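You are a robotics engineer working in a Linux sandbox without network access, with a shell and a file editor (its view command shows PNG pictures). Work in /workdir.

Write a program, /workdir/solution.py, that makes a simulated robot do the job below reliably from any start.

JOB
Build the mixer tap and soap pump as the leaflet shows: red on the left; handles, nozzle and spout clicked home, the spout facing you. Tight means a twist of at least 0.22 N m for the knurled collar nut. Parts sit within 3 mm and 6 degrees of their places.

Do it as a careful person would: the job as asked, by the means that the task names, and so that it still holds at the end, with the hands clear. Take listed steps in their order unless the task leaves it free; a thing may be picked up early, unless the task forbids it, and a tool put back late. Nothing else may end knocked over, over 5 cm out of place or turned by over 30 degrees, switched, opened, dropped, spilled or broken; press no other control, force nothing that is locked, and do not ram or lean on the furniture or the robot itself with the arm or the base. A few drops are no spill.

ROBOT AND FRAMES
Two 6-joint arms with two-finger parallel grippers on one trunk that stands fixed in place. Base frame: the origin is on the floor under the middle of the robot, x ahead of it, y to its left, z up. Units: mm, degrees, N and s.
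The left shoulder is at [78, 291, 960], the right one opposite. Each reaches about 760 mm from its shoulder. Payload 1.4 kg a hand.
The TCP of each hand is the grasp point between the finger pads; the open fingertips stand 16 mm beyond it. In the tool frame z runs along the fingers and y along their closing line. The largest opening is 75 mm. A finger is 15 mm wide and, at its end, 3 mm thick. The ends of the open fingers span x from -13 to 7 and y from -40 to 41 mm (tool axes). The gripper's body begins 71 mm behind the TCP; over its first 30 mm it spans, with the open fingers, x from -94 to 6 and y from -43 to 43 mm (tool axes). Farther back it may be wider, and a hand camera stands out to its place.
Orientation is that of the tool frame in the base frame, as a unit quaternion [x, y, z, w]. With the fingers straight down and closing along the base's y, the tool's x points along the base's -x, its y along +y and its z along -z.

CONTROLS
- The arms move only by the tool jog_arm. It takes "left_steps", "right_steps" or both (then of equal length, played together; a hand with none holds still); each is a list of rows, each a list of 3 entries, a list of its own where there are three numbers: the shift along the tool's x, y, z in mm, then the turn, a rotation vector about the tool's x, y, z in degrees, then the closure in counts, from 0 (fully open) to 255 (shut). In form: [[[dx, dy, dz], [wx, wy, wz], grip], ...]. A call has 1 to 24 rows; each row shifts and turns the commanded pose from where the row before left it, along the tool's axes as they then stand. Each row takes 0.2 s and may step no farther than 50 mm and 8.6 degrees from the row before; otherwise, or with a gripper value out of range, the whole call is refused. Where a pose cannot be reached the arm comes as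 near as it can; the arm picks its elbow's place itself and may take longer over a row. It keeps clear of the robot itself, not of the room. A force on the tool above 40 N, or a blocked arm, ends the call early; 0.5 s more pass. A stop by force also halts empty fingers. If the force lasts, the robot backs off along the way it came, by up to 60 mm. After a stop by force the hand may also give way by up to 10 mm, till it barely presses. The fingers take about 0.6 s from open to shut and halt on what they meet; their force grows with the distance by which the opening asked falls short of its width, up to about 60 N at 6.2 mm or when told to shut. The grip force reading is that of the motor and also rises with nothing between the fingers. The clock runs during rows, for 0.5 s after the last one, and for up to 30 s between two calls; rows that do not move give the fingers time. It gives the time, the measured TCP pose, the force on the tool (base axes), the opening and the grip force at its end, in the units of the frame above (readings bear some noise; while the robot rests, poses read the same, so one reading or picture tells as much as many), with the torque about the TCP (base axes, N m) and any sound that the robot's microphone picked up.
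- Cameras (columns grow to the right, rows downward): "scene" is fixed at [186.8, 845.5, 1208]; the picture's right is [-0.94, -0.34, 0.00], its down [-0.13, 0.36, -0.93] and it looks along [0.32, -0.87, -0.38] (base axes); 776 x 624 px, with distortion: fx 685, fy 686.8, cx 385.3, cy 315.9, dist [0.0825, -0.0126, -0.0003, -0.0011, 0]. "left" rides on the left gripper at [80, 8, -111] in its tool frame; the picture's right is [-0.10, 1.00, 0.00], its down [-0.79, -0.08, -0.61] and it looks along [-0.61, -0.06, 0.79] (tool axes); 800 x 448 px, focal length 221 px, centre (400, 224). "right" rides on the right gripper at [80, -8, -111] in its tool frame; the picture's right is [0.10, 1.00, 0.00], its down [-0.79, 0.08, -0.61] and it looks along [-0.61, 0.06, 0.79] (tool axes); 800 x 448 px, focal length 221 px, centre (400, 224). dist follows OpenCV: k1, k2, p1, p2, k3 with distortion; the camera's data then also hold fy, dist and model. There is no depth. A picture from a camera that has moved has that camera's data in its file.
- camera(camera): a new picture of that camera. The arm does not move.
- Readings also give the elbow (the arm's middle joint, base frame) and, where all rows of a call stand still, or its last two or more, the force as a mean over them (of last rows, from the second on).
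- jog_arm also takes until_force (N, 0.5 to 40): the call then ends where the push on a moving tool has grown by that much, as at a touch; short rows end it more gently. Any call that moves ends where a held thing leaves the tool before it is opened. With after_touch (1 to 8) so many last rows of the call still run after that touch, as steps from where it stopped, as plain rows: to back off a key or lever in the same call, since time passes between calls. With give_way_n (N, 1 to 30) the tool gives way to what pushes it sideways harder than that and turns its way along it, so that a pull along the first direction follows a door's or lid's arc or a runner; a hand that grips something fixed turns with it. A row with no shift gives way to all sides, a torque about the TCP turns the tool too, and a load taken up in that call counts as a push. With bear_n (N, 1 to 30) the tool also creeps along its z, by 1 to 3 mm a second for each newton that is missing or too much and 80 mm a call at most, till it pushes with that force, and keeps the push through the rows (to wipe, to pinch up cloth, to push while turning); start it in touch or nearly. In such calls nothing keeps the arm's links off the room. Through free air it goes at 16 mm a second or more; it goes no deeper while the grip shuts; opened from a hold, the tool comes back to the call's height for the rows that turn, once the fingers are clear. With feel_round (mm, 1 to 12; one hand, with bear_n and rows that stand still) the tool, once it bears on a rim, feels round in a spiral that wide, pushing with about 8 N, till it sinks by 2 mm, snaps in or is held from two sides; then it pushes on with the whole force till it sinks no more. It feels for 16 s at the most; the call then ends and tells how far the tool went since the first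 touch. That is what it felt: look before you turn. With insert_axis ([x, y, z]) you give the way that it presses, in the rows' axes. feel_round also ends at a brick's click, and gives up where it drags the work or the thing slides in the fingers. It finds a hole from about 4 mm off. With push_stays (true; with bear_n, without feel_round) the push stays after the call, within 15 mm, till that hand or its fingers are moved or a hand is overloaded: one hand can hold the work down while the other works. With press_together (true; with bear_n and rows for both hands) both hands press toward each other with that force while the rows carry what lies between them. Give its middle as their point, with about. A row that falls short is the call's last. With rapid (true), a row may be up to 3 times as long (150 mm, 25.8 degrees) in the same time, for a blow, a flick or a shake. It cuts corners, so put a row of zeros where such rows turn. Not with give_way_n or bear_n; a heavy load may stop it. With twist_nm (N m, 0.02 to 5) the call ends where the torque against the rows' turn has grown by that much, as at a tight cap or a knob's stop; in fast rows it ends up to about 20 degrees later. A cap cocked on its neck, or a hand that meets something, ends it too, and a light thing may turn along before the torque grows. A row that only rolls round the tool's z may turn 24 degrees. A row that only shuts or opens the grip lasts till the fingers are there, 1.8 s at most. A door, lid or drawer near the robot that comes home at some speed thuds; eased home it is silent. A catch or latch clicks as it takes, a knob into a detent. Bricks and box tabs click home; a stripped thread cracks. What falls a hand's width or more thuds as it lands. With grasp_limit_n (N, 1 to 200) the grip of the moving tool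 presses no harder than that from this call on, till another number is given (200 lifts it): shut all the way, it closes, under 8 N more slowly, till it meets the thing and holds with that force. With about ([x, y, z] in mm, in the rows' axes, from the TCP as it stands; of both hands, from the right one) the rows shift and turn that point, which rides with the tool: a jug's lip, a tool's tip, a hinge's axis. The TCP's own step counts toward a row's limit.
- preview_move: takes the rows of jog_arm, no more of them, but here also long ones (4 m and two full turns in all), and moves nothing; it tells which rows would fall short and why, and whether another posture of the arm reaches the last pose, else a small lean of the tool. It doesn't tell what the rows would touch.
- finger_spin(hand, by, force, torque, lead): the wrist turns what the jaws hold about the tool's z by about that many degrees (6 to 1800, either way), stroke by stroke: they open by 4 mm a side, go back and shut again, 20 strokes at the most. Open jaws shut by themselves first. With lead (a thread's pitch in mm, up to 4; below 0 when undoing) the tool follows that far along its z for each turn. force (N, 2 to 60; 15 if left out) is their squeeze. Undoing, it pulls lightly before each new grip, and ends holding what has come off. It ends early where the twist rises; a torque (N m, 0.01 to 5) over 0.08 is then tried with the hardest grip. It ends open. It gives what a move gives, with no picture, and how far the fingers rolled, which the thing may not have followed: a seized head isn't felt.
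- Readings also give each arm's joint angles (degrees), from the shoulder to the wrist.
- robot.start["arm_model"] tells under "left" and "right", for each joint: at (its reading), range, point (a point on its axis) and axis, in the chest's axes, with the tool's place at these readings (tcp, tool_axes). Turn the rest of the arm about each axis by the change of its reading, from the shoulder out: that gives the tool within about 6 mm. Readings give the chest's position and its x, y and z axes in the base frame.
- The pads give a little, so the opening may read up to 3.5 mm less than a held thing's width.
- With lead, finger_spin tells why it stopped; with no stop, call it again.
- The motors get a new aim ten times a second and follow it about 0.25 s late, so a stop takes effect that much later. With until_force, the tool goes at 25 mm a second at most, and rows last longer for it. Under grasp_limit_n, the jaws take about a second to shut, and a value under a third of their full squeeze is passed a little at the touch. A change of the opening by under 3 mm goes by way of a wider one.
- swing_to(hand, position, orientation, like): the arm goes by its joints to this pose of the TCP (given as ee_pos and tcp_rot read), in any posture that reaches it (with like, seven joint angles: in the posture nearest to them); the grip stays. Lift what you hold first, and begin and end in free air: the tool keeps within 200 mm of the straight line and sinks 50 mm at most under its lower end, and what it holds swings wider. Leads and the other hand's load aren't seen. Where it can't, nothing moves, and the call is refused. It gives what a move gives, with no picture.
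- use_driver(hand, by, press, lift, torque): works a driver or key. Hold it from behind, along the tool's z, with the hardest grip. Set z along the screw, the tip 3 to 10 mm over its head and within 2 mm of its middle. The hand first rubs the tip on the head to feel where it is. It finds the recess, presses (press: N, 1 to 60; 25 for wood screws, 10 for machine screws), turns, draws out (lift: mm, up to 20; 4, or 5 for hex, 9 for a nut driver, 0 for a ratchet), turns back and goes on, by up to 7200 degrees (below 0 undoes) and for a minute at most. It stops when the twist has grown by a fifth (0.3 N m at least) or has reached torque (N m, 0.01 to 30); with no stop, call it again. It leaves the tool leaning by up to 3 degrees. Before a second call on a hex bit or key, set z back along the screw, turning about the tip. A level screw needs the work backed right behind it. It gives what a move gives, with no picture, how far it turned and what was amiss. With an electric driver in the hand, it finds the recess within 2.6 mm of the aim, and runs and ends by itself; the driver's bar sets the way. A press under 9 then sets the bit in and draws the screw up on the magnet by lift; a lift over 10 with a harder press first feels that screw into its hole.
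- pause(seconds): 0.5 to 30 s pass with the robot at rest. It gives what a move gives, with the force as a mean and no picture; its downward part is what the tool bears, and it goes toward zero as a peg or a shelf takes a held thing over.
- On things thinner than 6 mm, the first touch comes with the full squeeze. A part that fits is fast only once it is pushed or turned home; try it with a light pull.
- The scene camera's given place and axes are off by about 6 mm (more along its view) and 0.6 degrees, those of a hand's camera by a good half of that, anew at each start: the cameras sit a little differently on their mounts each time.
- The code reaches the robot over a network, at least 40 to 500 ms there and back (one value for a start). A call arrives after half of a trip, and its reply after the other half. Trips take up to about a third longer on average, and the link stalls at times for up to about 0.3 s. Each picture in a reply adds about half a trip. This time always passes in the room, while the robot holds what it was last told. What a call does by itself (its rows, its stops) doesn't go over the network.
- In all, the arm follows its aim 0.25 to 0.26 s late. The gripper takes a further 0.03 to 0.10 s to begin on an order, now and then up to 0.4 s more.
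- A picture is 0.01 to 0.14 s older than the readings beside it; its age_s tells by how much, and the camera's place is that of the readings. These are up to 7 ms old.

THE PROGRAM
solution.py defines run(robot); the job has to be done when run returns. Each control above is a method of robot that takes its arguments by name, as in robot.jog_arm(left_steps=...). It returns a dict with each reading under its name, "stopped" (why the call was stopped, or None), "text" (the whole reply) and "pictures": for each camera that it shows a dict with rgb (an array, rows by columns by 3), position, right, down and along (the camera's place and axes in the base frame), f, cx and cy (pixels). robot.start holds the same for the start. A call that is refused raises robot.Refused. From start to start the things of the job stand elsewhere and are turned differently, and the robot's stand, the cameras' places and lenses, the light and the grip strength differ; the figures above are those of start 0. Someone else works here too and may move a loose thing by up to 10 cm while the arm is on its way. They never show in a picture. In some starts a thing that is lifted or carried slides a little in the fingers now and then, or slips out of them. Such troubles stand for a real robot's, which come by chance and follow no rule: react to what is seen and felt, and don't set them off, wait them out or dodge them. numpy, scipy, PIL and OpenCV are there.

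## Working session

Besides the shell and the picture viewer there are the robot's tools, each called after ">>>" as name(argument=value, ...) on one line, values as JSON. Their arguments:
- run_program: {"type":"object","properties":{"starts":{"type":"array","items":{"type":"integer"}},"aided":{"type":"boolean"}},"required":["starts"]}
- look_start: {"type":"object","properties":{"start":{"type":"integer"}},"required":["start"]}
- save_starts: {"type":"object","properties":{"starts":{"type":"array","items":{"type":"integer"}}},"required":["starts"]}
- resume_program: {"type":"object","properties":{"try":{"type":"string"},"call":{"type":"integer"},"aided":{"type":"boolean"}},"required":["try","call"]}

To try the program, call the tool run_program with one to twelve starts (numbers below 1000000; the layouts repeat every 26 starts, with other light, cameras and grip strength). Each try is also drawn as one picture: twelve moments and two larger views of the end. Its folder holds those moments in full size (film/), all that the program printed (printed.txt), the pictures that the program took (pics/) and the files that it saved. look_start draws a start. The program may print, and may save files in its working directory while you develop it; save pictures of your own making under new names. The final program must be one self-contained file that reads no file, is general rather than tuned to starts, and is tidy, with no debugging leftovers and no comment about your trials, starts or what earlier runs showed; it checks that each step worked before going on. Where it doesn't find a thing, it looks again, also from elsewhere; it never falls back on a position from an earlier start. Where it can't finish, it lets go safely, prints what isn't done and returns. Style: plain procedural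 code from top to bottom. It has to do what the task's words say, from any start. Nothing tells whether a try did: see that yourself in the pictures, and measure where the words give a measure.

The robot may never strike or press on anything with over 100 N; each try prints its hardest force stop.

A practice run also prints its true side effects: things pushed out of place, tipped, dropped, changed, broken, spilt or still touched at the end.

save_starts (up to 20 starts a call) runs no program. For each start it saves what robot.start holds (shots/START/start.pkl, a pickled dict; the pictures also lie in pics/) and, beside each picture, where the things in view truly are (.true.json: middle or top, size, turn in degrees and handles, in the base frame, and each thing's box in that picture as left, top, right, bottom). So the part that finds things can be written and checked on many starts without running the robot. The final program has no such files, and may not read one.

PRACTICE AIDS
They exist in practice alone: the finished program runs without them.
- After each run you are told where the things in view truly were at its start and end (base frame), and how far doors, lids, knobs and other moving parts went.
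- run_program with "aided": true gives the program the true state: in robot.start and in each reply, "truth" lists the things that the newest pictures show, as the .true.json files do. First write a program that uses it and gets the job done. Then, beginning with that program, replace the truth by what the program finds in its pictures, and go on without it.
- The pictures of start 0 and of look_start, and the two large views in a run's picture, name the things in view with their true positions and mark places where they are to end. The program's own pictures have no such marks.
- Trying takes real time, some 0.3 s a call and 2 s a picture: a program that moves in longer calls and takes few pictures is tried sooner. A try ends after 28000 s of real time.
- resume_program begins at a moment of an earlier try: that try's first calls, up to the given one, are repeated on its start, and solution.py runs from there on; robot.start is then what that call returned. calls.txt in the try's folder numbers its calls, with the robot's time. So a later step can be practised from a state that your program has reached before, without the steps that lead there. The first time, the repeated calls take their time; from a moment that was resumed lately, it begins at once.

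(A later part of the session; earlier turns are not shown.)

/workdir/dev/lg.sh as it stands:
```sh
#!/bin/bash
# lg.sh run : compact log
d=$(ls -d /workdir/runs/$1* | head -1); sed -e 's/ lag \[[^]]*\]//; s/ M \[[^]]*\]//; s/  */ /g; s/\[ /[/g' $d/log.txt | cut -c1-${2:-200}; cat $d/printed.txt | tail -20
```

```bash
cd /workdir/dev; ls -d ../runs/021*; ./lg.sh 021_start2 220 | awk '/STEP red handle/,0'
```

```text
../runs/021_start10
../runs/021_start11
../runs/021_start12
../runs/021_start13
../runs/021_start2
../runs/021_start4
../runs/021_start5
../runs/021_start6
../runs/021_start7
../runs/021_start8
STEP red handle
PLAN red handle left True [0. 75. 75.] 11.999999999999986 -1.4210854715202004e-14 29.999999999999993
 travel [-280.94 -398.8 210.42] height -100 45.4 [61.9 230.7]
 193 r 443.3 [-278.6 -397.5 211.7] h-19 t15.3 F [-0.4, 0.6, -1.6] w 0.2 37.1 
 travel [101.48 300.03 13.66] height 140 11.9 [14.2 48.6]
 194 l 447.7 [99.4 302.9 13.4] h12 t30.0 F [-0.04, 0.37, 0.29] w 75.3 0.1 
 locate [2.72 0.05 -0. ] 0.2 0.6
 196 l 450.0 [52.9 292.1 14.3] h12 t29.7 F [2.6, -0.2, -0.1] w 75.3 0.2 
 197 l 452.5 [53. 291.4 -9.1] h13 t30.0 F [-0.99, -0.16, 0.42] w 75.3 0.0 
 locate [-0.09 0.23 0.04] 0.1 0.46
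 199 l 455.3 [55.5 289.7 -35.1] h12 t30.1 F [-0.66, 0.08, 0.31] w 75.3 0.0 
 200 l 457.9 [55.8 290.4 -35.3] h12 t30.2 F [-0.12, 0.15, 0.28] w 65.9 6.2 {'grasp_limit_n': 7} 
 201 l 459.2 [55.8 290.4 -35.3] h12 t30.2 F [-0.44, -0.14, 1.1] w 65.3 23.3 {'grasp_limit_n': 25} 
 202 l 460.5 [55.8 290.4 -35.3] h12 t30.2 F [-0.71, 0.12, 1.04] w 64.8 50.7 {'grasp_limit_n': 200} 
 203 l 462.1 [54.4 290.2 -4.9] h12 t29.7 F [1.8, -0.5, -1.4] w 64.8 50.7 
 travel [-5.86 74.95 137.61] height 100 0.6 [28.9 20.8]
 204 l 465.5 [-7.8 75.9 140.6] h-0 t30.4 F [-1.4, 0.8, -0.6] w 64.8 50.4 
 watch 0.84 [-58.94 -140.59 173.62]
 travel [48.57 -77.95 126.91] height -100 28.8 [231.6 45.3]
 205 r 470.1 [49.4 -77.6 127. ] h27 t35.3 F [-2.95, -1.07, -0.73] w 0.2 36.4 
 206 l 472.4 [-7.3 75.4 130.2] h-0 t30.3 F [0.19, 0.08, -0.29] w 64.8 50.2 
 tap left [-0.14 0.02 -0.19 1.07 -1.66 -0.38] 0.54
 tap right [-0.05 -0.08 0.02 -0.47 -1.71 -0.12] 0.6
 held [0.13 -0.25 0.01 -2.17 -0.08 1.86] [0.47 0.54] at [-3.66 76.15 101.19] [-0.52 -0.04]
 miss [-0.04 0.52 -0.07 3.66 -1.15 10.19]
 209 l 476.6 [-3.6 74.8 118. ] h-0 t29.7 F [0.49, -0.28, -0.17] w 64.8 50.4 
 tap left [0.1 0.09 -0.17 0.59 -1.01 0.05] 0.54
 miss [-0.11 -0.28 0.11 -0.1 -0.12 -1.99]
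 TRUTH red cross handle [0. 75. 102.] tilt 0 yaw -90.0 [88. 117.]
MARK red_handle 210
 211 l 479.4 [-3.2 74.3 115.5] h-0 t29.8 F [0.1, 0.04, -0.56] w 64.8 51.0 
 212 l 481.2 [-3.8 74.5 110.4] h-0 t29.7 F [0.66, -0.44, -0.28] w 64.8 50.4 
 213 l 483.5 [-3.6 74.6 105.2] h-0 t29.8 F [0.63, 0.86, 0.07] w 64.8 50.3 heard: snap
 214 l 485.7 [-3.7 74.8 104.2] h-0 t29.9 F [-2.68, 1.49, 4.97] w 64.8 50.4 
 215 l 487.6 [-3.8 75. 103.7] h-0 t29.9 F [-1.59, 0.75, 8.84] w 64.8 50.8 
 BASE 74.7
 TRUTH red cross handle [0. 75. 90.] tilt 0 yaw -90.0 [76. 104.]
 216 l 489.4 [-4. 74.7 103.1] h-0 t30.0 F [-2.54, 1.5, 12.68] w 64.8 50.1 
 TRUTH red cross handle [0. 75. 90.] tilt 0 yaw -90.0 [76. 104.]
 217 l 491.3 [-3.8 75.1 102.3] h-0 t30.1 F [-4.29, 1.98, 14.64] w 64.8 50.6 
 TRUTH red cross handle [0. 75. 90.] tilt 0 yaw -90.0 [76. 104.]
 218 l 493.2 [-3.6 75.3 101.7] h-0 t30.4 F [-5.93, 2.26, 17.92] w 64.8 50.5 
 TRUTH red cross handle [0. 75. 90.] tilt 0 yaw -90.0 [76. 104.]
 219 l 495.1 [-3.5 75.9 101.2] h-0 t30.5 F [-6.48, 2.56, 20.41] w 64.8 50.8 
 TRUTH red cross handle [0. 75. 90.] tilt 0 yaw -90.0 [76. 104.]
 220 l 497.0 [-3.3 76.3 100.9] h-0 t30.6 F [-7.93, 3.14, 21.11] w 64.8 50.3 
 TRUTH red cross handle [0. 75. 90.] tilt 0 yaw -90.0 [76. 104.]
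 221 l 498.9 [-3.5 75.9 99.7] h0 t30.6 F [-10.99, 4.23, 24.29] w 64.8 50.7 
 TRUTH red cross handle [0. 75. 90.] tilt 0 yaw -90.0 [76. 104.]
 222 l 500.8 [-3.3 76.7 98.7] h0 t30.8 F [-10.39, 4.09, 25.43] w 64.8 50.4 
 TRUTH red cross handle [0. 75. 90.] tilt 0 yaw -90.0 [76. 104.]
 223 l 502.6 [-3.4 77.1 96.1] h0 t30.9 F [-10.22, 2.69, 26.53] w 64.8 50.0 
 TRUTH red cross handle [0. 75. 90.] tilt 0 yaw -90.0 [76. 104.]
 224 l 504.5 [-3.7 77.5 93.9] h0 t30.9 F [-10.48, 2.79, 27.74] w 64.8 50.7 
 TRUTH red cross handle [0. 75. 90.] tilt 0 yaw -90.0 [76. 104.]
 225 l 505.8 [-3.2 77. 99.9] h0 t31.1 F [-10.7, 4.7, 21.8] w 64.8 50.1 
 TRUTH red cross handle [0. 75. 90.] tilt 0 yaw -90.0 [76. 104.]
 226 l 507.3 [-2.8 76.9 100.3] h0 t30.7 F [-9.37, 3.81, 18.0] w 64.8 51.0 
 PULL
 TRUTH red cross handle [0. 75. 90.] tilt 0 yaw -90.0 [76. 104.]
 227 l 508.8 [-3.2 76.9 100.1] h0 t30.9 F [-7.98, 2.37, 23.38] w 64.8 50.7 
 228 l 512.1 [-3.2 76.6 104.8] h0 t31.2 F [0.03, 0.19, -0.51] w 74.8 0.0 
 229 l 514.2 [-2.4 74.5 115.1] h-0 t30.3 F [-0.5, 0.37, -0.27] w 74.8 0.0 
 TRUTH red cross handle [0. 75. 90.] tilt 0 yaw -90.0 [76. 104.]
```

```bash
cd /workdir/dev; ./lg.sh 021_start7 220 | awk '/STEP nozzle/,0'; echo ======; ./lg.sh 021_start8 220 | awk '/STEP nozzle/,0'
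```

```text
STEP nozzle
PLAN nozzle right False [-156. 0. -65.] 15.000000000000014 -50.000000000000014 39.99999999999999
 travel [-286.67 355.72 220.58] height -100 9.1 [30.3 266.8]
 115 l 230.8 [-288.5 357. 220.3] h23 t15.2 F [0.6, -0.2, 0.8] w 0.1 34.7 
 travel [20.19 -416.14 58.91] height 220 1.5 [12.8 15.3]
 116 r 236.3 [19.2 -415.5 57.2] h15 t39.8 F [-0.6, 0.07, 0.16] w 43.4 0.0 
 locate [2.33 -0.8 0. ] 1.1 0.53
 118 r 238.4 [21.3 -416.6 12.2] h16 t39.9 F [0.0, 0.2, 0.5] w 43.4 0.0 
 119 r 240.8 [22.4 -415.1 -12.7] h16 t39.6 F [-0.41, 0.29, 0.14] w 43.4 0.0 
 locate [0.51 -1.16 -0.09] 1.2 0.51
 121 r 243.5 [23.7 -417.7 -42.3] h17 t40.5 F [-0.92, 0.3, 0.39] w 43.4 0.1 
 122 r 245.9 [24.6 -417.9 -41.7] h17 t40.5 F [-0.14, 0.01, 0.1] w 24.2 8.0 {'grasp_limit_n': 7} 
 123 r 247.2 [24.6 -417.7 -41.9] h17 t40.5 F [-0.33, 0.04, 1.01] w 23.8 23.9 {'grasp_limit_n': 25} 
 124 r 248.4 [24.6 -418. -41.9] h17 t40.5 F [-0.26, -0.09, 2.11] w 23.4 49.6 {'grasp_limit_n': 200} 
 125 r 250.0 [23.2 -417.3 -10.5] h17 t40.2 F [0.6, 1.2, -1.1] w 23.4 49.8 
 travel [-160.59 5.42 -16.85] height 300 -21.9 [12.9 23.5]
FAILED the right arm has no clear way
the right arm has no clear way
======
STEP nozzle
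PLAN nozzle right False [-156. 0. -65.] -17.0 90.0 29.999999999999993
 travel [-299.2 362.69 207.44] height -100 9.4 [33. 253.7]
 121 l 253.5 [-299.7 362.3 207.7] h21 t15.0 F [-0.6, 0.0, -0.9] w 0.2 40.7 
 travel [30.97 -443.41 9.66] height 220 11.6 [12.8 28.9]
 122 r 259.6 [30.2 -441.7 12.5] h-17 t20.0 F [-2.13, 0.11, 0.07] w 43.3 0.1 
 locate [-3.96 -5.56 -0. ] 0.6 0.55
 124 r 262.0 [-21.3 -432.6 12.8] h-17 t29.7 F [2.0, 0.2, -0.8] w 43.3 0.1 
 125 r 264.3 [-21.6 -432.2 -10.4] h-16 t30.0 F [-0.21, -0.56, 0.74] w 43.3 0.1 
 locate [-0.43 -0.11 1.87] -1.1 0.63
 127 r 267.2 [-21.1 -434.3 -38.7] h-17 t29.9 F [-0.72, 0.12, 0.5] w 43.3 0.1 
 128 r 270.4 [-20.1 -435. -39.3] h-18 t30.0 F [0.0, 0.1, 0.25] w 24.9 6.8 {'grasp_limit_n': 7} 
 129 r 271.7 [-20.1 -434.9 -39.3] h-18 t29.9 F [0.2, 0.05, 0.06] w 24.4 22.6 {'grasp_limit_n': 25} 
 130 r 273.0 [-20.1 -434.9 -39.3] h-18 t29.9 F [0.16, -0.19, -0.11] w 24.0 53.7 {'grasp_limit_n': 200} 
 131 r 274.7 [-22.2 -434.2 -7.7] h-18 t29.7 F [-0.4, -0.2, -0.3] w 24.0 54.4 
 travel [-155.87 -5.35 -16.14] height 220 7.0 [31.9 23.5]
 132 r 281.6 [-155.3 -3.5 185.2] h90 t29.7 F [-0.8, -0.8, -0.2] w 14.2 0.0 heard: thud
 133 r 282.7 [-155. -3.2 184.7] h90 t29.8 F [-0.3, 0.0, -2.2] w 0.0 39.3 stopped in row 1 (right hand): the held thing left the tool; the commanded pose is now the measured one stopped in row 1 (right hand): the held thi
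FAILED the nozzle was dropped
the nozzle was dropped
```

```bash
cd /workdir/dev; ./lg.sh 021_start10 200 | awk '/STEP ring/,0'
```

```text
STEP ring
PLAN ring right True [0. 0. 65.2] -19.000000000000014 29.99999999999997 30.00000000000003
 travel [-299.77 349.86 217.26] height -100 32.4 [48.9 239.6]
 140 l 263.1 [-299.2 350. 216. ] h20 t14.9 F [0.4, 1.2, 0.3] w 0.3 35.4 
 travel [-91.93 -428.14 6.66] height 140 3.0 [39.8 47.4]
 141 r 268.4 [-92.3 -428.4 7.5] h-19 t10.1 F [-0.08, -0.09, 0.62] w 59.6 0.1 
 locate [-0.08 -2.39 0. ] -0.0 0.54
 143 r 270.5 [-138.4 -414.8 9. ] h-19 t30.0 F [1.8, -0.4, -0.3] w 59.6 0.2 
 144 r 272.7 [-137.5 -415. -15.5] h-19 t29.9 F [-0.2, -0.15, 0.3] w 59.6 0.2 
 locate [-0.45 -0.8 1.22] 0.0 0.64
 146 r 275.2 [-140.9 -415.4 -42.6] h-19 t30.3 F [-0.93, 0.22, 0.97] w 59.6 0.1 
 147 r 278.2 [-140.3 -414.7 -42.6] h-19 t30.1 F [-0.33, 0.03, 0.1] w 41.3 5.7 {'grasp_limit_n': 7} 
 148 r 279.4 [-140.3 -414.6 -42.6] h-19 t30.1 F [-0.22, -0.39, 0.15] w 40.8 23.3 {'grasp_limit_n': 25} 
 149 r 280.5 [-140.4 -415. -42.5] h-19 t29.9 F [0.08, 0.03, 0.07] w 40.5 48.4 {'grasp_limit_n': 200} 
 150 r 282.1 [-140.9 -414.3 -8.5] h-19 t29.7 F [1.1, 0.1, -1.4] w 40.5 48.2 
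 travel [-6.19 -3.63 113.51] height 100 2.1 [33.6 19.9]
 151 r 286.9 [-5.6 -3.4 114.4] h30 t30.1 F [-1.9, -2.1, -0.5] w 40.2 45.9 
 watch 0.96 [-119.42 188.92 157.82]
 travel [15.68 157.91 147.86] height -100 38.1 [238. 54.6]
 152 l 291.0 [14.5 157.3 146.9] h-10 t49.6 F [-1.21, 0.4, 0.04] w 0.3 34.9 
 153 r 293.2 [-7.1 -4. 103. ] h30 t29.7 F [-0.4, -0.49, -0.97] w 40.2 45.8 
 tap right [0.1 0.26 -0.07 0.1 -1.22 -0.11] 0.69
 tap left [0.05 -0.17 -0.02 1.1 -1.01 0.34] 0.54
 held [0.21 0.77 0. 0.01 0.05 0.78] [0.46 0.43] at [-1.39 -0.54 80.98] [1.11 0.62]
 miss [-0.45 -1.18 0.2 1.3 -0.72 5.78]
 156 r 296.7 [-6.5 -4.5 96.5] h30 t30.7 F [0.0, 0.16, -0.79] w 40.2 46.2 
 tap right [0.12 0.26 -0.08 0.98 -0.96 -0.03] 0.68
 miss [0.07 -0.18 0.18 0.95 -0.21 -0.48]
 158 r 299.4 [-4.8 -3.9 97.8] h30 t31.2 F [1.66, 0.58, -0.16] w 40.2 45.3 
 tap right [0.12 0.23 -0.07 0.77 -1.17 0.01] 0.67
 miss [0.06 0.24 0.04 -0.63 0.16 0.7 ]
 160 r 302.0 [-5.2 -3.9 98. ] h30 t31.0 F [0.88, 0.87, -0.08] w 40.2 46.0 
 tap right [0.13 0.25 -0.08 0.8 -1.13 -0.05] 0.67
 miss [0.1 0.01 -0.03 -0.32 -0.1 1. ]
 TRUTH spout trim ring [0. 0. 82.] tilt 1 yaw -46.0 [75. 89.]
MARK ring 161
 162 r 304.4 [-5. -3.3 93.6] h30 t31.1 F [-1.53, -0.83, -0.83] w 40.2 45.4 
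 163 r 306.4 [-5.9 -4.5 87.9] h30 t30.9 F [1.86, 1.07, -0.35] w 40.2 46.0 
 164 r 308.1 [-4.9 -3.6 86.1] h30 t31.2 F [0.2, -0.14, -0.06] w 40.2 45.8 
 165 r 309.9 [-5.5 -3.9 83.8] h30 t31.2 F [0.93, 0.95, 3.76] w 40.2 46.0 
 BASE 62.0
 TRUTH spout trim ring [1. 0. 69.] tilt 1 yaw -46.0 [62. 76.]
 166 r 311.1 [-5.3 -4. 84.3] h30 t31.2 F [1.0, 1.6, -0.7] w 40.2 46.2 
 167 r 312.6 [-4.8 -4. 85. ] h30 t31.2 F [0.57, 0.02, 0.17] w 54.1 0.1 
 168 r 314.5 [-3.9 -3.1 116.5] h30 t31.5 F [-2.78, -1.72, -0.38] w 54.1 0.0 
 TRUTH spout trim ring [0. 0. 68.] tilt 0 yaw -46.0 [62. 75.]
MARK ring_done 169
STEP spout
PLAN spout right True [0. 0. 31.] -39.99999999999999 59.99999999999997 45.00000000000001
 travel [-299.77 349.86 217.26] height -100 36.7 [53.2 239.6]
 170 l 318.2 [-298.7 350.3 215.9] h20 t15.0 F [1.2, 0.7, 1.4] w 0.3 35.0 
 travel [-31.31 -285.86 148.32] height 180 3.3 [23.4 19.8]
 171 r 322.7 [-30.9 -284.4 150.4] h-40 t25.0 F [0.1, 0.06, 0.68] w 36.2 0.0 
 locate [0.21 -1.18 0. ] -0.3 0.65
 173 r 324.9 [-30.5 -285.1 101. ] h-40 t44.6 F [0.2, 0.5, 0.2] w 36.2 0.1 
 174 r 327.1 [-30.7 -286.4 77.9] h-40 t44.9 F [0.16, 0.28, 0.58] w 36.2 0.0 
 locate [-1.4 0.03 1.95] -1.8 0.64
 176 r 329.5 [-31.6 -286.1 49.2] h-42 t45.1 F [0.38, -0.13, 0.84] w 36.2 0.0 
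 177 r 332.4 [-31.8 -286.7 48. ] h-42 t45.0 F [0.1, -0.19, 0.06] w 18.0 5.3 {'grasp_limit_n': 7} 
 178 r 333.5 [-31.9 -286.7 48.1] h-42 t45.0 F [0.44, 0.43, 0.57] w 17.4 23.7 {'grasp_limit_n': 25} 
 179 r 334.6 [-31.7 -286.6 48.2] h-42 t44.9 F [-0.47, -0.15, -0.14] w 17.6 49.7 {'grasp_limit_n': 200} 
 180 r 336.8 [-34.9 -286.2 106.3] h-42 t44.0 F [1.0, 0.4, -2.8] w 17.6 49.7 
 travel [-4.45 -8.1 201.52] height 180 0.8 [13.7 19.5]
 181 r 342.1 [-5.5 -12.3 200.9] h59 t43.8 F [-2.7, -1.7, -2.1] w 17.6 49.7 
 watch 1.24 [-115.37 99.22 138.74]
 travel [22.89 109.08 128.79] height -100 10.0 [238.1 26.5]
 182 l 346.2 [23.1 107.2 127.3] h7 t49.8 F [-1.93, 1.0, -0.01] w 0.3 34.9 
 183 r 348.3 [-3.7 -11.8 190.4] h59 t43.7 F [0.36, 0.08, -1.7] w 17.6 50.1 
 tap right [-0.04 -0.35 -0.18 2.21 -1.91 -2.34] 0.61
 tap left [0.04 -0.1 -0.03 0.22 -1.33 -0.06] 0.62
 held [0.09 2.54 -0.17 3.82 -0.06 1.76] [0.48 0.47] at [-0.01 -9.08 85.33] [0.88 3.7 ]
 miss [-1.12 3.63 -1.17 -7.87 -4.53 6.03]
 186 r 351.8 [-4.1 -11.5 184.8] h60 t47.4 F [-0.31, 0.46, -2.16] w 17.6 49.8 
 tap right [-0.11 -0.56 -0.2 1.56 -2.05 -2.86] 0.61
 miss [-0.15 -0.04 -0.81 -1.89 -3.18 1.26]
 188 r 354.4 [-4.3 -7.8 183.8] h61 t47.7 F [2.01, 1.0, -0.88] w 17.6 49.8 
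 tap right [-0.12 -0.71 -0.11 0.53 -2.49 -3.61] 0.62
 miss [-0.12 -0.34 -0.26 1.42 -2.41 0.07]
 190 r 357.0 [-5.4 -7.5 183.8] h61 t47.8 F [3.3, 1.17, -0.82] w 17.6 50.1 
 tap right [-0.19 -0.65 -0.12 0.29 -2.71 -3.24] 0.61
 miss [-0.45 -0.62 -0.06 1.79 -2.1 -0.01]
 192 r 359.6 [-6.9 -7.7 184.3] h61 t46.9 F [3.04, 1.4, -0.7] w 17.6 50.1 
 tap right [-0.07 -0.72 -0.11 0.6 -2.36 -3.35] 0.63
 miss [0.18 0.41 -0.18 -1.01 0.38 0.3 ]
 194 r 362.3 [-7.2 -7. 183.7] h61 t46.9 F [1.22, 0.47, -1.07] w 17.6 49.8 
 tap right [0.03 -0.88 -0.09 0.96 -1.25 -3.64] 0.65
 miss [0.2 0.49 -0.09 -1.31 1.04 0.31]
 196 r 364.9 [-7.3 -6.7 183. ] h61 t47.5 F [2.72, 0.69, -0.85] w 17.6 49.5 
 tap right [0.07 -0.79 -0.04 0.58 -1.71 -3.66] 0.64
 TRUTH spout bush [0. 0. 53.] tilt 0 yaw -60.0 [36. 71.]
 TRUTH spout trim ring [0. 0. 68.] tilt 0 yaw -46.0 [62. 75.]
 TRUTH swivel spout [27. 48. 183.] tilt 1 yaw 151.0 [73. 292.]
MARK spout 197
 198 r 367.3 [-6.5 -6.3 178.9] h61 t47.7 F [2.48, 0.85, -0.84] w 17.6 50.3 
 199 r 369.1 [-6.3 -6.1 175.8] h61 t47.9 F [2.49, 0.73, -1.25] w 17.6 50.3 
 200 r 371.0 [-5.8 -5.3 171.6] h61 t48.0 F [1.16, 0.19, -1.04] w 17.6 50.2 
 201 r 373.0 [-5.4 -5.4 166.4] h61 t48.3 F [1.19, 0.02, 0.39] w 17.6 50.1 
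 202 r 375.2 [-5.6 -5.1 160.7] h61 t48.2 F [1.36, -0.97, 0.94] w 17.6 49.8 
 203 r 377.3 [-5.5 -5.5 155.4] h61 t48.3 F [1.42, -0.2, 1.2] w 17.6 49.3 
 204 r 379.4 [-5.1 -5.4 148.6] h61 t48.2 F [1.28, -1.08, 1.98] w 17.6 50.2 
 205 r 381.4 [-5.6 -5.4 143.5] h61 t48.3 F [0.28, -1.57, 2.75] w 17.6 50.3 
 206 r 383.4 [-6.3 -6.1 139.1] h61 t48.1 F [-3.42, -6.29, 6.43] w 17.6 49.6 heard: snap
 BASE 34.9
 TRUTH spout bush [0. 1. 53.] tilt 0 yaw -60.0 [36. 71.]
 TRUTH spout trim ring [1. 1. 68.] tilt 0 yaw -46.0 [62. 75.]
 TRUTH swivel spout [28. 48. 142.] tilt 1 yaw 151.0 [33. 250.]
 207 r 385.2 [-6.5 -6.2 138.7] h61 t48.2 F [-1.97, -5.19, 9.31] w 17.6 49.5 
 TRUTH spout bush [0. 1. 53.] tilt 0 yaw -60.0 [36. 71.]
 TRUTH spout trim ring [1. 1. 68.] tilt 0 yaw -46.0 [62. 75.]
 TRUTH swivel spout [28. 48. 142.] tilt 1 yaw 151.0 [33. 250.]
 208 r 386.9 [-6.3 -6.5 138.3] h61 t48.5 F [-3.24, -5.99, 10.87] w 17.6 49.5 
 TRUTH spout bush [0. 1. 53.] tilt 0 yaw -60.0 [36. 71.]
 TRUTH spout trim ring [1. 1. 68.] tilt 0 yaw -46.0 [62. 75.]
 TRUTH swivel spout [28. 48. 142.] tilt 1 yaw 151.0 [33. 250.]
 209 r 388.6 [-6.7 -6.1 137.5] h61 t48.6 F [-4.63, -7.52, 12.95] w 17.6 50.1 
 TRUTH spout bush [0. 1. 53.] tilt 0 yaw -60.0 [36. 71.]
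 TRUTH spout trim ring [1. 1. 68.] tilt 0 yaw -46.0 [62. 75.]
 TRUTH swivel spout [28. 48. 142.] tilt 1 yaw 151.0 [33. 250.]
 210 r 390.3 [-6.7 -6. 137. ] h61 t48.9 F [-5.95, -8.97, 15.18] w 17.6 50.3 
 TRUTH spout bush [0. 1. 53.] tilt 0 yaw -60.0 [36. 71.]
 TRUTH spout trim ring [1. 1. 68.] tilt 0 yaw -46.0 [62. 75.]
 TRUTH swivel spout [28. 48. 142.] tilt 1 yaw 151.0 [33. 250.]
 211 r 392.1 [-6.2 -5.7 136.2] h62 t48.9 F [-10.92, -12.21, 16.14] w 17.6 49.7 
 TRUTH spout bush [0. 1. 53.] tilt 0 yaw -60.0 [36. 71.]
 TRUTH spout trim ring [1. 1. 68.] tilt 0 yaw -46.0 [62. 75.]
 TRUTH swivel spout [28. 48. 142.] tilt 1 yaw 151.0 [33. 250.]
 212 r 393.8 [-6.3 -5.7 135.6] h62 t49.4 F [-8.81, -11.97, 19.31] w 17.6 49.9 
 TRUTH spout bush [0. 1. 53.] tilt 0 yaw -60.0 [36. 71.]
 TRUTH spout trim ring [1. 1. 68.] tilt 0 yaw -46.0 [62. 75.]
 TRUTH swivel spout [28. 48. 142.] tilt 1 yaw 151.0 [33. 250.]
 213 r 395.5 [-6.1 -5.8 135. ] h62 t49.5 F [-10.79, -12.85, 20.63] w 17.6 49.5 
 TRUTH spout bush [0. 1. 53.] tilt 0 yaw -60.0 [36. 71.]
 TRUTH spout trim ring [1. 1. 68.] tilt 0 yaw -46.0 [62. 75.]
 TRUTH swivel spout [28. 48. 142.] tilt 1 yaw 151.0 [33. 250.]
 214 r 397.4 [-6.4 -5.5 134.2] h62 t49.8 F [-11.13, -14.35, 23.18] w 17.7 49.8 
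 TRUTH spout bush [0. 1. 53.] tilt 0 yaw -60.0 [36. 71.]
 TRUTH spout trim ring [1. 1. 68.] tilt 0 yaw -46.0 [62. 75.]
 TRUTH swivel spout [28. 48. 142.] tilt 1 yaw 151.0 [33. 250.]
 215 r 399.1 [-6.4 -5.6 131.8] h62 t49.9 F [-11.91, -15.35, 23.82] w 17.7 50.6 
 TRUTH spout bush [0. 1. 53.] tilt 0 yaw -60.0 [36. 71.]
 TRUTH spout trim ring [1. 1. 68.] tilt 0 yaw -46.0 [62. 75.]
 TRUTH swivel spout [28. 48. 142.] tilt 1 yaw 151.0 [33. 250.]
 216 r 400.3 [-6.4 -5.5 135.3] h62 t50.1 F [-10.9, -14.1, 17.5] w 17.7 49.7 
 TRUTH spout bush [0. 1. 53.] tilt 0 yaw -60.0 [36. 71.]
 TRUTH spout trim ring [1. 1. 68.] tilt 0 yaw -46.0 [62. 75.]
 TRUTH swivel spout [28. 48. 142.] tilt 1 yaw 151.0 [33. 250.]
 217 r 401.6 [-6.5 -5.1 136.1] h62 t49.8 F [-9.19, -13.38, 13.72] w 17.6 50.1 
 PULL
 TRUTH spout bush [0. 1. 53.] tilt 0 yaw -60.0 [36. 71.]
 TRUTH spout trim ring [1. 1. 68.] tilt 0 yaw -46.0 [62. 75.]
 TRUTH swivel spout [28. 48. 142.] tilt 1 yaw 151.0 [33. 250.]
 218 r 403.0 [-6.4 -5.4 135.7] h62 t49.8 F [-6.81, -11.68, 18.2] w 17.6 50.1 
 219 r 404.5 [-8.1 -2.6 121.1] h62 t48.8 F [-1.68, -2.47, 3.16] w 40.3 0.0 
 220 r 406.7 [-24.9 -38. 120. ] h62 t48.5 F [1.69, 0.43, 0.01] w 40.3 0.0 
 TRUTH spout bush [0. 1. 53.] tilt 0 yaw -60.0 [36. 71.]
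 TRUTH spout trim ring [1. 1. 68.] tilt 0 yaw -46.0 [62. 75.]
 TRUTH swivel spout [28. 48. 142.] tilt 1 yaw 151.0 [33. 250.]
MARK spout_in 222
 travel [-299.77 349.86 217.26] height -100 29.1 [45.6 239.6]
 223 l 410.8 [-296.7 346.6 203.5] h21 t17.4 F [0.4, -1.2, 0.4] w 0.3 34.7 
 travel [-295.95 -387.64 210.95] height -100 17.9 [34.4 248.8]
 224 r 414.4 [-296.3 -385.4 208.9] h-22 t16.3 F [-0.6, -0.2, -0.7] w 40.3 0.1 
 swivel -130.0 50.0 15 16
 travel [38.66 141.95 168.9 ] height -100 14.5 [223.5 31. ]
 225 l 418.7 [38.2 141. 171.2] h-70 t50.3 F [-2.6, 0.12, -0.47] w 55.3 0.1 
 tap left [-0.09 0.29 0.16 -0.07 -1.78 -1.13] 0.5
 227 l 421.3 [51.6 103.6 171.9] h-71 t50.4 F [-2.29, 0.57, -0.54] w 55.3 0.1 
 229 l 425.1 [49.6 104.4 170.2] h-71 t49.8 F [-1.29, 0.18, 0.12] w 21.8 9.5 {'grasp_limit_n': 10} 
 TRUTH swivel spout [27. 47. 142.] tilt 0 yaw 151.0 [34. 250.]
 230 l 427.2 [-25.8 117.5 171.8] h-29 t50.4 F [1.63, 0.91, 0.37] w 21.7 6.9 heard: pop
 TRUTH swivel spout [-8. 55. 141.] tilt 4 yaw -179.0 [31. 251.]
 231 l 430.2 [-121.5 12.7 172.8] h41 t49.6 F [-0.87, 1.43, -0.91] w 21.7 7.1 
 TRUTH swivel spout [-54. 9. 142.] tilt 4 yaw -107.0 [33. 251.]
 232 l 431.5 [-119.3 10.4 173.5] h42 t49.5 F [-0.71, 1.82, -0.67] w 54.7 0.1 
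 233 l 433.1 [-139.6 -8.9 172. ] h41 t49.6 F [0.6, -3.1, 0.3] w 54.7 0.0 left hand out of reach, approached as far as the arm can: row 4 (row 4: joint 4 at its end (1 is at the shoulder); short by 8.0
 tap left [-0.19 0.01 -0.18 -0.41 -1.32 -0.25] 0.56
 TRUTH swivel spout [-64. 14. 137.] tilt 7 yaw -103.0 [22. 252.]
```

```bash
cd /workdir/dev; ./lg.sh 021_start13 200 | awk '/STEP spout/,0'; echo =====;  ./lg.sh 021_start12 200 | awk '/STEP bush/,0'; grep -h heard ../runs/021*/log.txt | sed 's/.*heard/heard/' | sort | uniq -c
```

```text
STEP spout
PLAN spout right True [0. 0. 31.] -39.99999999999999 59.99999999999997 45.00000000000001
 travel [-283.32 360.25 214.31] height -100 42.0 [58.5 260.5]
 170 l 331.4 [-282.9 360. 214.7] h19 t14.8 F [0.2, -0.1, 0.1] w 0.4 36.2 
 travel [-31.31 -285.86 148.32] height 180 3.2 [19.5 19.7]
 171 r 335.8 [-31.9 -285. 148.1] h-40 t24.9 F [0.58, 0.39, 0.37] w 36.1 0.0 
 locate [0.09 -1.97 0. ] -0.3 0.66
 173 r 338.1 [-31.1 -286.6 100.4] h-41 t44.8 F [2.6, 0.3, 0.3] w 36.1 0.0 
 174 r 340.3 [-31.8 -286.5 77.2] h-40 t45.2 F [-0.46, 0.17, 0.41] w 36.1 0.1 
 locate [-1.36 -0. 1.83] -0.9 0.65
 176 r 342.9 [-32.4 -287.8 50.1] h-41 t44.7 F [-0.11, -0.03, 0.68] w 36.1 0.0 
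 177 r 346.0 [-32. -288.1 49.6] h-41 t44.8 F [-0.41, -0.24, 0.05] w 18.0 5.4 {'grasp_limit_n': 7} 
 178 r 347.2 [-32. -288. 49.5] h-41 t44.8 F [-0.39, 0.13, 0.05] w 17.5 24.4 {'grasp_limit_n': 25} 
 179 r 348.4 [-32. -287.9 49.5] h-41 t44.8 F [-0.43, 0.22, -0.21] w 17.5 51.1 {'grasp_limit_n': 200} 
 180 r 350.6 [-36. -287.7 106.5] h-41 t43.9 F [0.2, -0.3, -2.0] w 17.5 50.8 
 travel [-4.76 -7.71 202.92] height 180 0.6 [12.5 19.5]
 181 r 355.8 [-5.5 -11.5 203.2] h59 t44.1 F [2.0, 0.7, -1.6] w 17.5 51.1 
 watch 1.26 [-114.66 100.04 138.74]
 travel [17.08 109.39 126.11] height -100 12.6 [261.3 29.1]
 182 l 360.0 [16.6 108.7 126.5] h7 t49.7 F [-0.17, 0.25, 0.11] w 0.4 36.2 
 183 r 362.2 [-6.1 -11.6 190.5] h60 t43.5 F [1.34, 0.4, -1.83] w 17.5 50.9 
 tap right [-0.09 -0.13 -0.15 2.08 -2.42 -1.79] 0.63
 tap left [-0.03 0.03 -0.03 -0.55 -1.11 -0.34] 0.64
 held [-0.33 1.48 0.4 3.19 0.28 1.58] [0.51 0.42] at [-3.38 -7.3 83.35] [0.36 2.88]
 miss [-1.12 2.68 0.2 -8.01 -0.72 4.05]
 186 r 366.1 [-3. -10.1 186.1] h59 t46.1 F [2.06, 1.46, -1.46] w 17.5 51.4 
 tap right [-0.04 -0.06 -0.07 1.89 -2.97 -1.3 ] 0.65
 miss [0.15 0.08 -0.09 0.14 -0.63 -0.6 ]
 188 r 368.9 [-3.9 -10.2 187.9] h59 t46.2 F [-0.73, -0.58, -1.9] w 17.5 51.4 
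 tap right [-0.09 -0.2 -0.1 2.49 -2.19 -1.63] 0.63
 miss [-0.07 0. -0.26 -0.74 0.27 2.12]
 190 r 371.6 [-4.2 -9.4 186.2] h60 t46.3 F [0.71, 0.61, -1.67] w 17.5 51.1 
 tap right [-0.08 -0.1 -0.12 2.16 -2.29 -1.2 ] 0.61
 miss [0.05 -0.16 0.08 0.59 0.96 -0.3 ]
 192 r 374.4 [-3. -9.5 186.8] h59 t46.3 F [0.54, 0.37, -1.24] w 17.5 50.7 
 tap right [-0.07 -0.3 -0.12 2.46 -2. -1.81] 0.63
 miss [-0.28 -0.11 -0.3 0.49 -1.15 1.16]
 194 r 377.1 [-4.1 -9.7 185.2] h60 t45.9 F [1.15, 0.64, -1.73] w 17.5 50.8 
 tap right [-0.05 -0.16 -0.12 2.08 -1.98 -1.76] 0.62
 miss [0.16 0.3 0.15 -0.92 0.73 -0.21]
 196 r 379.9 [-3.1 -9.3 187.4] h59 t46.3 F [0.52, 0.39, -1.61] w 17.5 50.9 
 tap right [-0.07 -0.32 -0.12 2.6 -1.67 -2.06] 0.64
 TRUTH spout bush [0. 0. 53.] tilt 0 yaw -11.0 [36. 71.]
 TRUTH spout trim ring [0. 0. 68.] tilt 0 yaw -60.0 [62. 75.]
 TRUTH swivel spout [28. 48. 186.] tilt 1 yaw 150.0 [77. 295.]
MARK spout 197
 198 r 382.4 [-3.3 -9.5 182.5] h59 t46.1 F [0.44, 0.35, -1.45] w 17.5 51.2 
 199 r 384.2 [-3.4 -9.9 177.1] h59 t46.1 F [1.71, 0.79, -1.55] w 17.5 50.5 
 200 r 386.2 [-3.2 -10. 171.5] h59 t46.1 F [1.32, 0.23, -1.86] w 17.5 50.8 
 201 r 388.2 [-3. -10.6 165.5] h59 t46.1 F [-0.55, 0.08, -1.77] w 17.5 51.4 
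 202 r 390.3 [-3.3 -10. 160.1] h59 t46.1 F [0.81, 0.24, -1.71] w 17.5 51.2 
 203 r 392.3 [-2.6 -10. 155.6] h59 t46.3 F [-0.63, 0.01, -1.63] w 17.5 50.9 
 204 r 394.3 [-2.5 -10.3 149. ] h59 t46.3 F [0.55, 0.49, -1.64] w 17.5 50.4 
 205 r 396.2 [-2.9 -9.5 143.8] h59 t46.4 F [0.57, 0.23, 0.21] w 17.5 51.6 
 206 r 398.2 [-4. -9.7 141.4] h60 t46.5 F [-4.66, -3.48, 6.44] w 17.5 51.1 heard: snap
 BASE 35.4
 TRUTH spout bush [1. 0. 53.] tilt 0 yaw -11.0 [36. 71.]
 TRUTH spout trim ring [0. 0. 68.] tilt 0 yaw -60.0 [62. 75.]
 TRUTH swivel spout [28. 48. 142.] tilt 1 yaw 150.0 [33. 250.]
 207 r 400.1 [-3.7 -9.9 140.5] h60 t46.6 F [-5.97, -3.96, 8.81] w 17.5 50.9 
 TRUTH spout bush [1. 0. 53.] tilt 0 yaw -11.0 [36. 71.]
 TRUTH spout trim ring [0. 0. 68.] tilt 0 yaw -60.0 [62. 75.]
 TRUTH swivel spout [28. 47. 142.] tilt 0 yaw 150.0 [33. 250.]
 208 r 401.9 [-4.7 -9.8 139.9] h60 t46.9 F [-5.77, -3.76, 9.5] w 17.5 51.6 
 TRUTH spout bush [1. 0. 53.] tilt 0 yaw -11.0 [36. 71.]
 TRUTH spout trim ring [0. 0. 68.] tilt 0 yaw -60.0 [62. 75.]
 TRUTH swivel spout [27. 47. 142.] tilt 0 yaw 150.0 [34. 250.]
 209 r 403.7 [-4.9 -9.9 139.3] h60 t47.0 F [-7.57, -5.27, 11.72] w 17.5 51.6 
 TRUTH spout bush [1. 0. 53.] tilt 0 yaw -11.0 [36. 71.]
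 TRUTH spout trim ring [0. 0. 68.] tilt 0 yaw -60.0 [62. 75.]
 TRUTH swivel spout [27. 47. 142.] tilt 0 yaw 150.0 [34. 250.]
 210 r 405.5 [-4.8 -8.8 139. ] h60 t47.2 F [-8.53, -6.59, 13.28] w 17.6 50.8 
 TRUTH spout bush [1. 0. 53.] tilt 0 yaw -11.0 [36. 71.]
 TRUTH spout trim ring [0. 0. 68.] tilt 0 yaw -60.0 [62. 75.]
 TRUTH swivel spout [27. 47. 142.] tilt 0 yaw 150.0 [34. 250.]
 211 r 407.3 [-5.4 -8.1 138.4] h60 t47.4 F [-9.47, -7.55, 15.63] w 17.6 51.3 
 TRUTH spout bush [1. 0. 53.] tilt 0 yaw -11.0 [36. 71.]
 TRUTH spout trim ring [0. 0. 68.] tilt 0 yaw -60.0 [62. 75.]
 TRUTH swivel spout [27. 47. 142.] tilt 0 yaw 150.0 [34. 250.]
 212 r 409.1 [-5.4 -8.2 137.6] h60 t47.7 F [-10.45, -8.94, 17.56] w 17.6 51.3 
 TRUTH spout bush [1. 0. 53.] tilt 0 yaw -11.0 [36. 71.]
 TRUTH spout trim ring [0. 0. 68.] tilt 0 yaw -60.0 [62. 75.]
 TRUTH swivel spout [27. 47. 142.] tilt 0 yaw 150.0 [34. 250.]
 213 r 410.9 [-5.3 -8.4 137. ] h61 t48.0 F [-11.55, -9.66, 18.99] w 17.6 50.7 
 TRUTH spout bush [1. 0. 53.] tilt 0 yaw -11.0 [36. 71.]
 TRUTH spout trim ring [0. 0. 68.] tilt 0 yaw -60.0 [62. 75.]
 TRUTH swivel spout [27. 47. 142.] tilt 0 yaw 150.0 [34. 250.]
 214 r 412.7 [-5.3 -8. 136.4] h61 t48.2 F [-12.99, -11.0, 20.92] w 17.6 50.6 
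 TRUTH spout bush [1. 0. 53.] tilt 0 yaw -11.0 [36. 71.]
 TRUTH spout trim ring [0. 0. 68.] tilt 0 yaw -60.0 [62. 75.]
 TRUTH swivel spout [27. 47. 142.] tilt 0 yaw 150.0 [34. 250.]
 215 r 414.5 [-5.3 -7.9 135.8] h61 t48.3 F [-14.19, -12.28, 22.83] w 17.6 51.0 
 TRUTH spout bush [1. 0. 53.] tilt 0 yaw -11.0 [36. 71.]
 TRUTH spout trim ring [0. 0. 68.] tilt 0 yaw -60.0 [62. 75.]
 TRUTH swivel spout [27. 47. 142.] tilt 0 yaw 150.0 [34. 250.]
 216 r 415.7 [-5.4 -8. 137.5] h61 t48.2 F [-13.2, -11.3, 14.3] w 17.6 51.0 
 TRUTH spout bush [1. 0. 53.] tilt 0 yaw -11.0 [36. 71.]
 TRUTH spout trim ring [0. 0. 68.] tilt 0 yaw -60.0 [62. 75.]
 TRUTH swivel spout [27. 47. 142.] tilt 0 yaw 150.0 [34. 250.]
 217 r 417.1 [-5.1 -8.1 138.2] h61 t48.0 F [-11.05, -9.04, 10.52] w 17.6 51.2 
 PULL
 TRUTH spout bush [1. 0. 53.] tilt 0 yaw -11.0 [36. 71.]
 TRUTH spout trim ring [0. 0. 68.] tilt 0 yaw -60.0 [62. 75.]
 TRUTH swivel spout [27. 47. 142.] tilt 0 yaw 150.0 [34. 250.]
 218 r 418.6 [-5.3 -8. 137.8] h61 t48.0 F [-9.5, -9.32, 16.28] w 17.6 51.4 
 219 r 420.2 [-0.6 -7.5 126.6] h60 t48.1 F [-2.12, -1.94, 2.53] w 40.6 0.0 
 220 r 422.4 [-19.1 -41.6 125. ] h59 t48.1 F [1.4, 0.69, 0.14] w 40.6 0.0 
 TRUTH spout bush [1. 0. 53.] tilt 0 yaw -11.0 [36. 71.]
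 TRUTH spout trim ring [0. 0. 68.] tilt 0 yaw -60.0 [62. 75.]
 TRUTH swivel spout [27. 47. 142.] tilt 0 yaw 150.0 [34. 250.]
MARK spout_in 222
 travel [-283.32 360.25 214.31] height -100 37.2 [53.7 260.5]
 223 l 426.8 [-282.4 359.3 214.9] h19 t15.0 F [-0.4, -0.4, -0.7] w 0.4 36.0 
 travel [-297.8 -398.02 202. ] height -100 22.3 [38.8 243.6]
 224 r 430.7 [-295. -398.2 204.3] h-19 t15.2 F [-0.2, 0.8, -1.2] w 40.6 0.0 
 swivel -130.0 45.0 15 16
 travel [38.82 141.52 169.66] height -100 14.6 [261.2 31.1]
 225 l 435.0 [40.1 141.5 169.6] h-70 t44.7 F [-2.23, 0.05, -0.96] w 55.4 0.1 
 tap left [0.09 0.24 0.05 0.11 -1.66 -1.52] 0.51
 227 l 437.8 [53.2 103.4 170.5] h-70 t45.0 F [-2.0, 0.36, -0.77] w 55.4 0.0 
 229 l 441.6 [50.8 104.4 168.7] h-71 t44.7 F [-0.24, 0.53, 0.3] w 23.7 8.0 {'grasp_limit_n': 10} 
 TRUTH swivel spout [27. 47. 142.] tilt 0 yaw 150.0 [34. 250.]
 230 l 443.2 [23.4 114.1 172. ] h-52 t45.8 F [-1.8, 0.4, 0.0] w 11.1 0.1 stopped in row 4 (left hand): the held thing left the tool; the commanded pose is now the measured one stopped in row 4 (left h
 TRUTH swivel spout [27. 47. 142.] tilt 0 yaw 150.0 [34. 250.]
 231 l 446.9 [-116.3 10. 170.1] h42 t44.9 F [0.43, -0.76, 0.3] w 0.1 7.1 
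 232 l 448.5 [-116.3 10. 170.1] h42 t44.9 F [-0.03, 0.3, -0.36] w 55.3 0.0 
 233 l 450.7 [-145.6 -14.7 168. ] h42 t45.0 F [0.53, -0.81, 0.1] w 55.3 0.1 
 tap left [0.01 -0.07 -0.11 -0.71 -0.44 -0.09] 0.53
=====
STEP bush
PLAN bush right True [0. 0. 39.2] -27.0 19.999999999999986 30.00000000000003
 travel [-286.39 454.65 207.45] height -100 29.5 [50.8 253.7]
 121 l 225.4 [-285.9 455. 207.6] h20 t15.2 F [-0.5, 1.2, -0.5] w 0.0 39.0 
 travel [-142.3 -410.72 30.16] height 140 5.2 [11.1 49.2]
 122 r 229.8 [-142. -411.6 34.7] h-27 t10.2 F [-0.06, 0.03, 0.35] w 52.2 0.1 
 locate [-0.33 -0.8 0. ] 0.0 0.86
 124 r 231.9 [-187.1 -389.6 35.1] h-27 t29.7 F [1.3, 0.0, 0.0] w 52.2 0.2 
 125 r 234.1 [-187.4 -389.2 10.6] h-27 t29.9 F [-0.32, -0.09, 0.56] w 52.2 0.1 
 locate [-0.28 -0.45 0.33] 0.0 0.77
 127 r 236.6 [-187.1 -390.5 -19.4] h-27 t30.0 F [-0.34, 0.81, 0.42] w 52.2 0.1 
 128 r 239.7 [-186.9 -390.5 -19.5] h-27 t30.2 F [0.25, 0.0, 0.16] w 32.7 6.4 {'grasp_limit_n': 7} 
 129 r 240.8 [-186.9 -390.6 -19.5] h-27 t30.2 F [-0.07, -0.09, -0.02] w 32.5 22.2 {'grasp_limit_n': 25} 
 130 r 242.0 [-186.9 -390.6 -19.5] h-27 t30.2 F [0.11, -0.05, 0.14] w 31.8 48.2 {'grasp_limit_n': 200} 
 131 r 243.6 [-187.6 -389.8 14.1] h-27 t30.2 F [-0.2, -0.3, -1.1] w 31.8 49.0 
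 travel [-5.08 -2.01 128.39] height 100 0.0 [33.1 20.2]
 132 r 246.6 [-120.2 -253.2 113.4] h-11 t30.4 F [0.0, -0.7, -0.2] w 0.0 37.1 stopped in row 10 (right hand): the held thing left the tool; the commanded pose is now the measured one stopped in row 10 
FAILED the bush was dropped
the bush was dropped
      1 heard: pop
      4 heard: snap
      1 heard: thud
```

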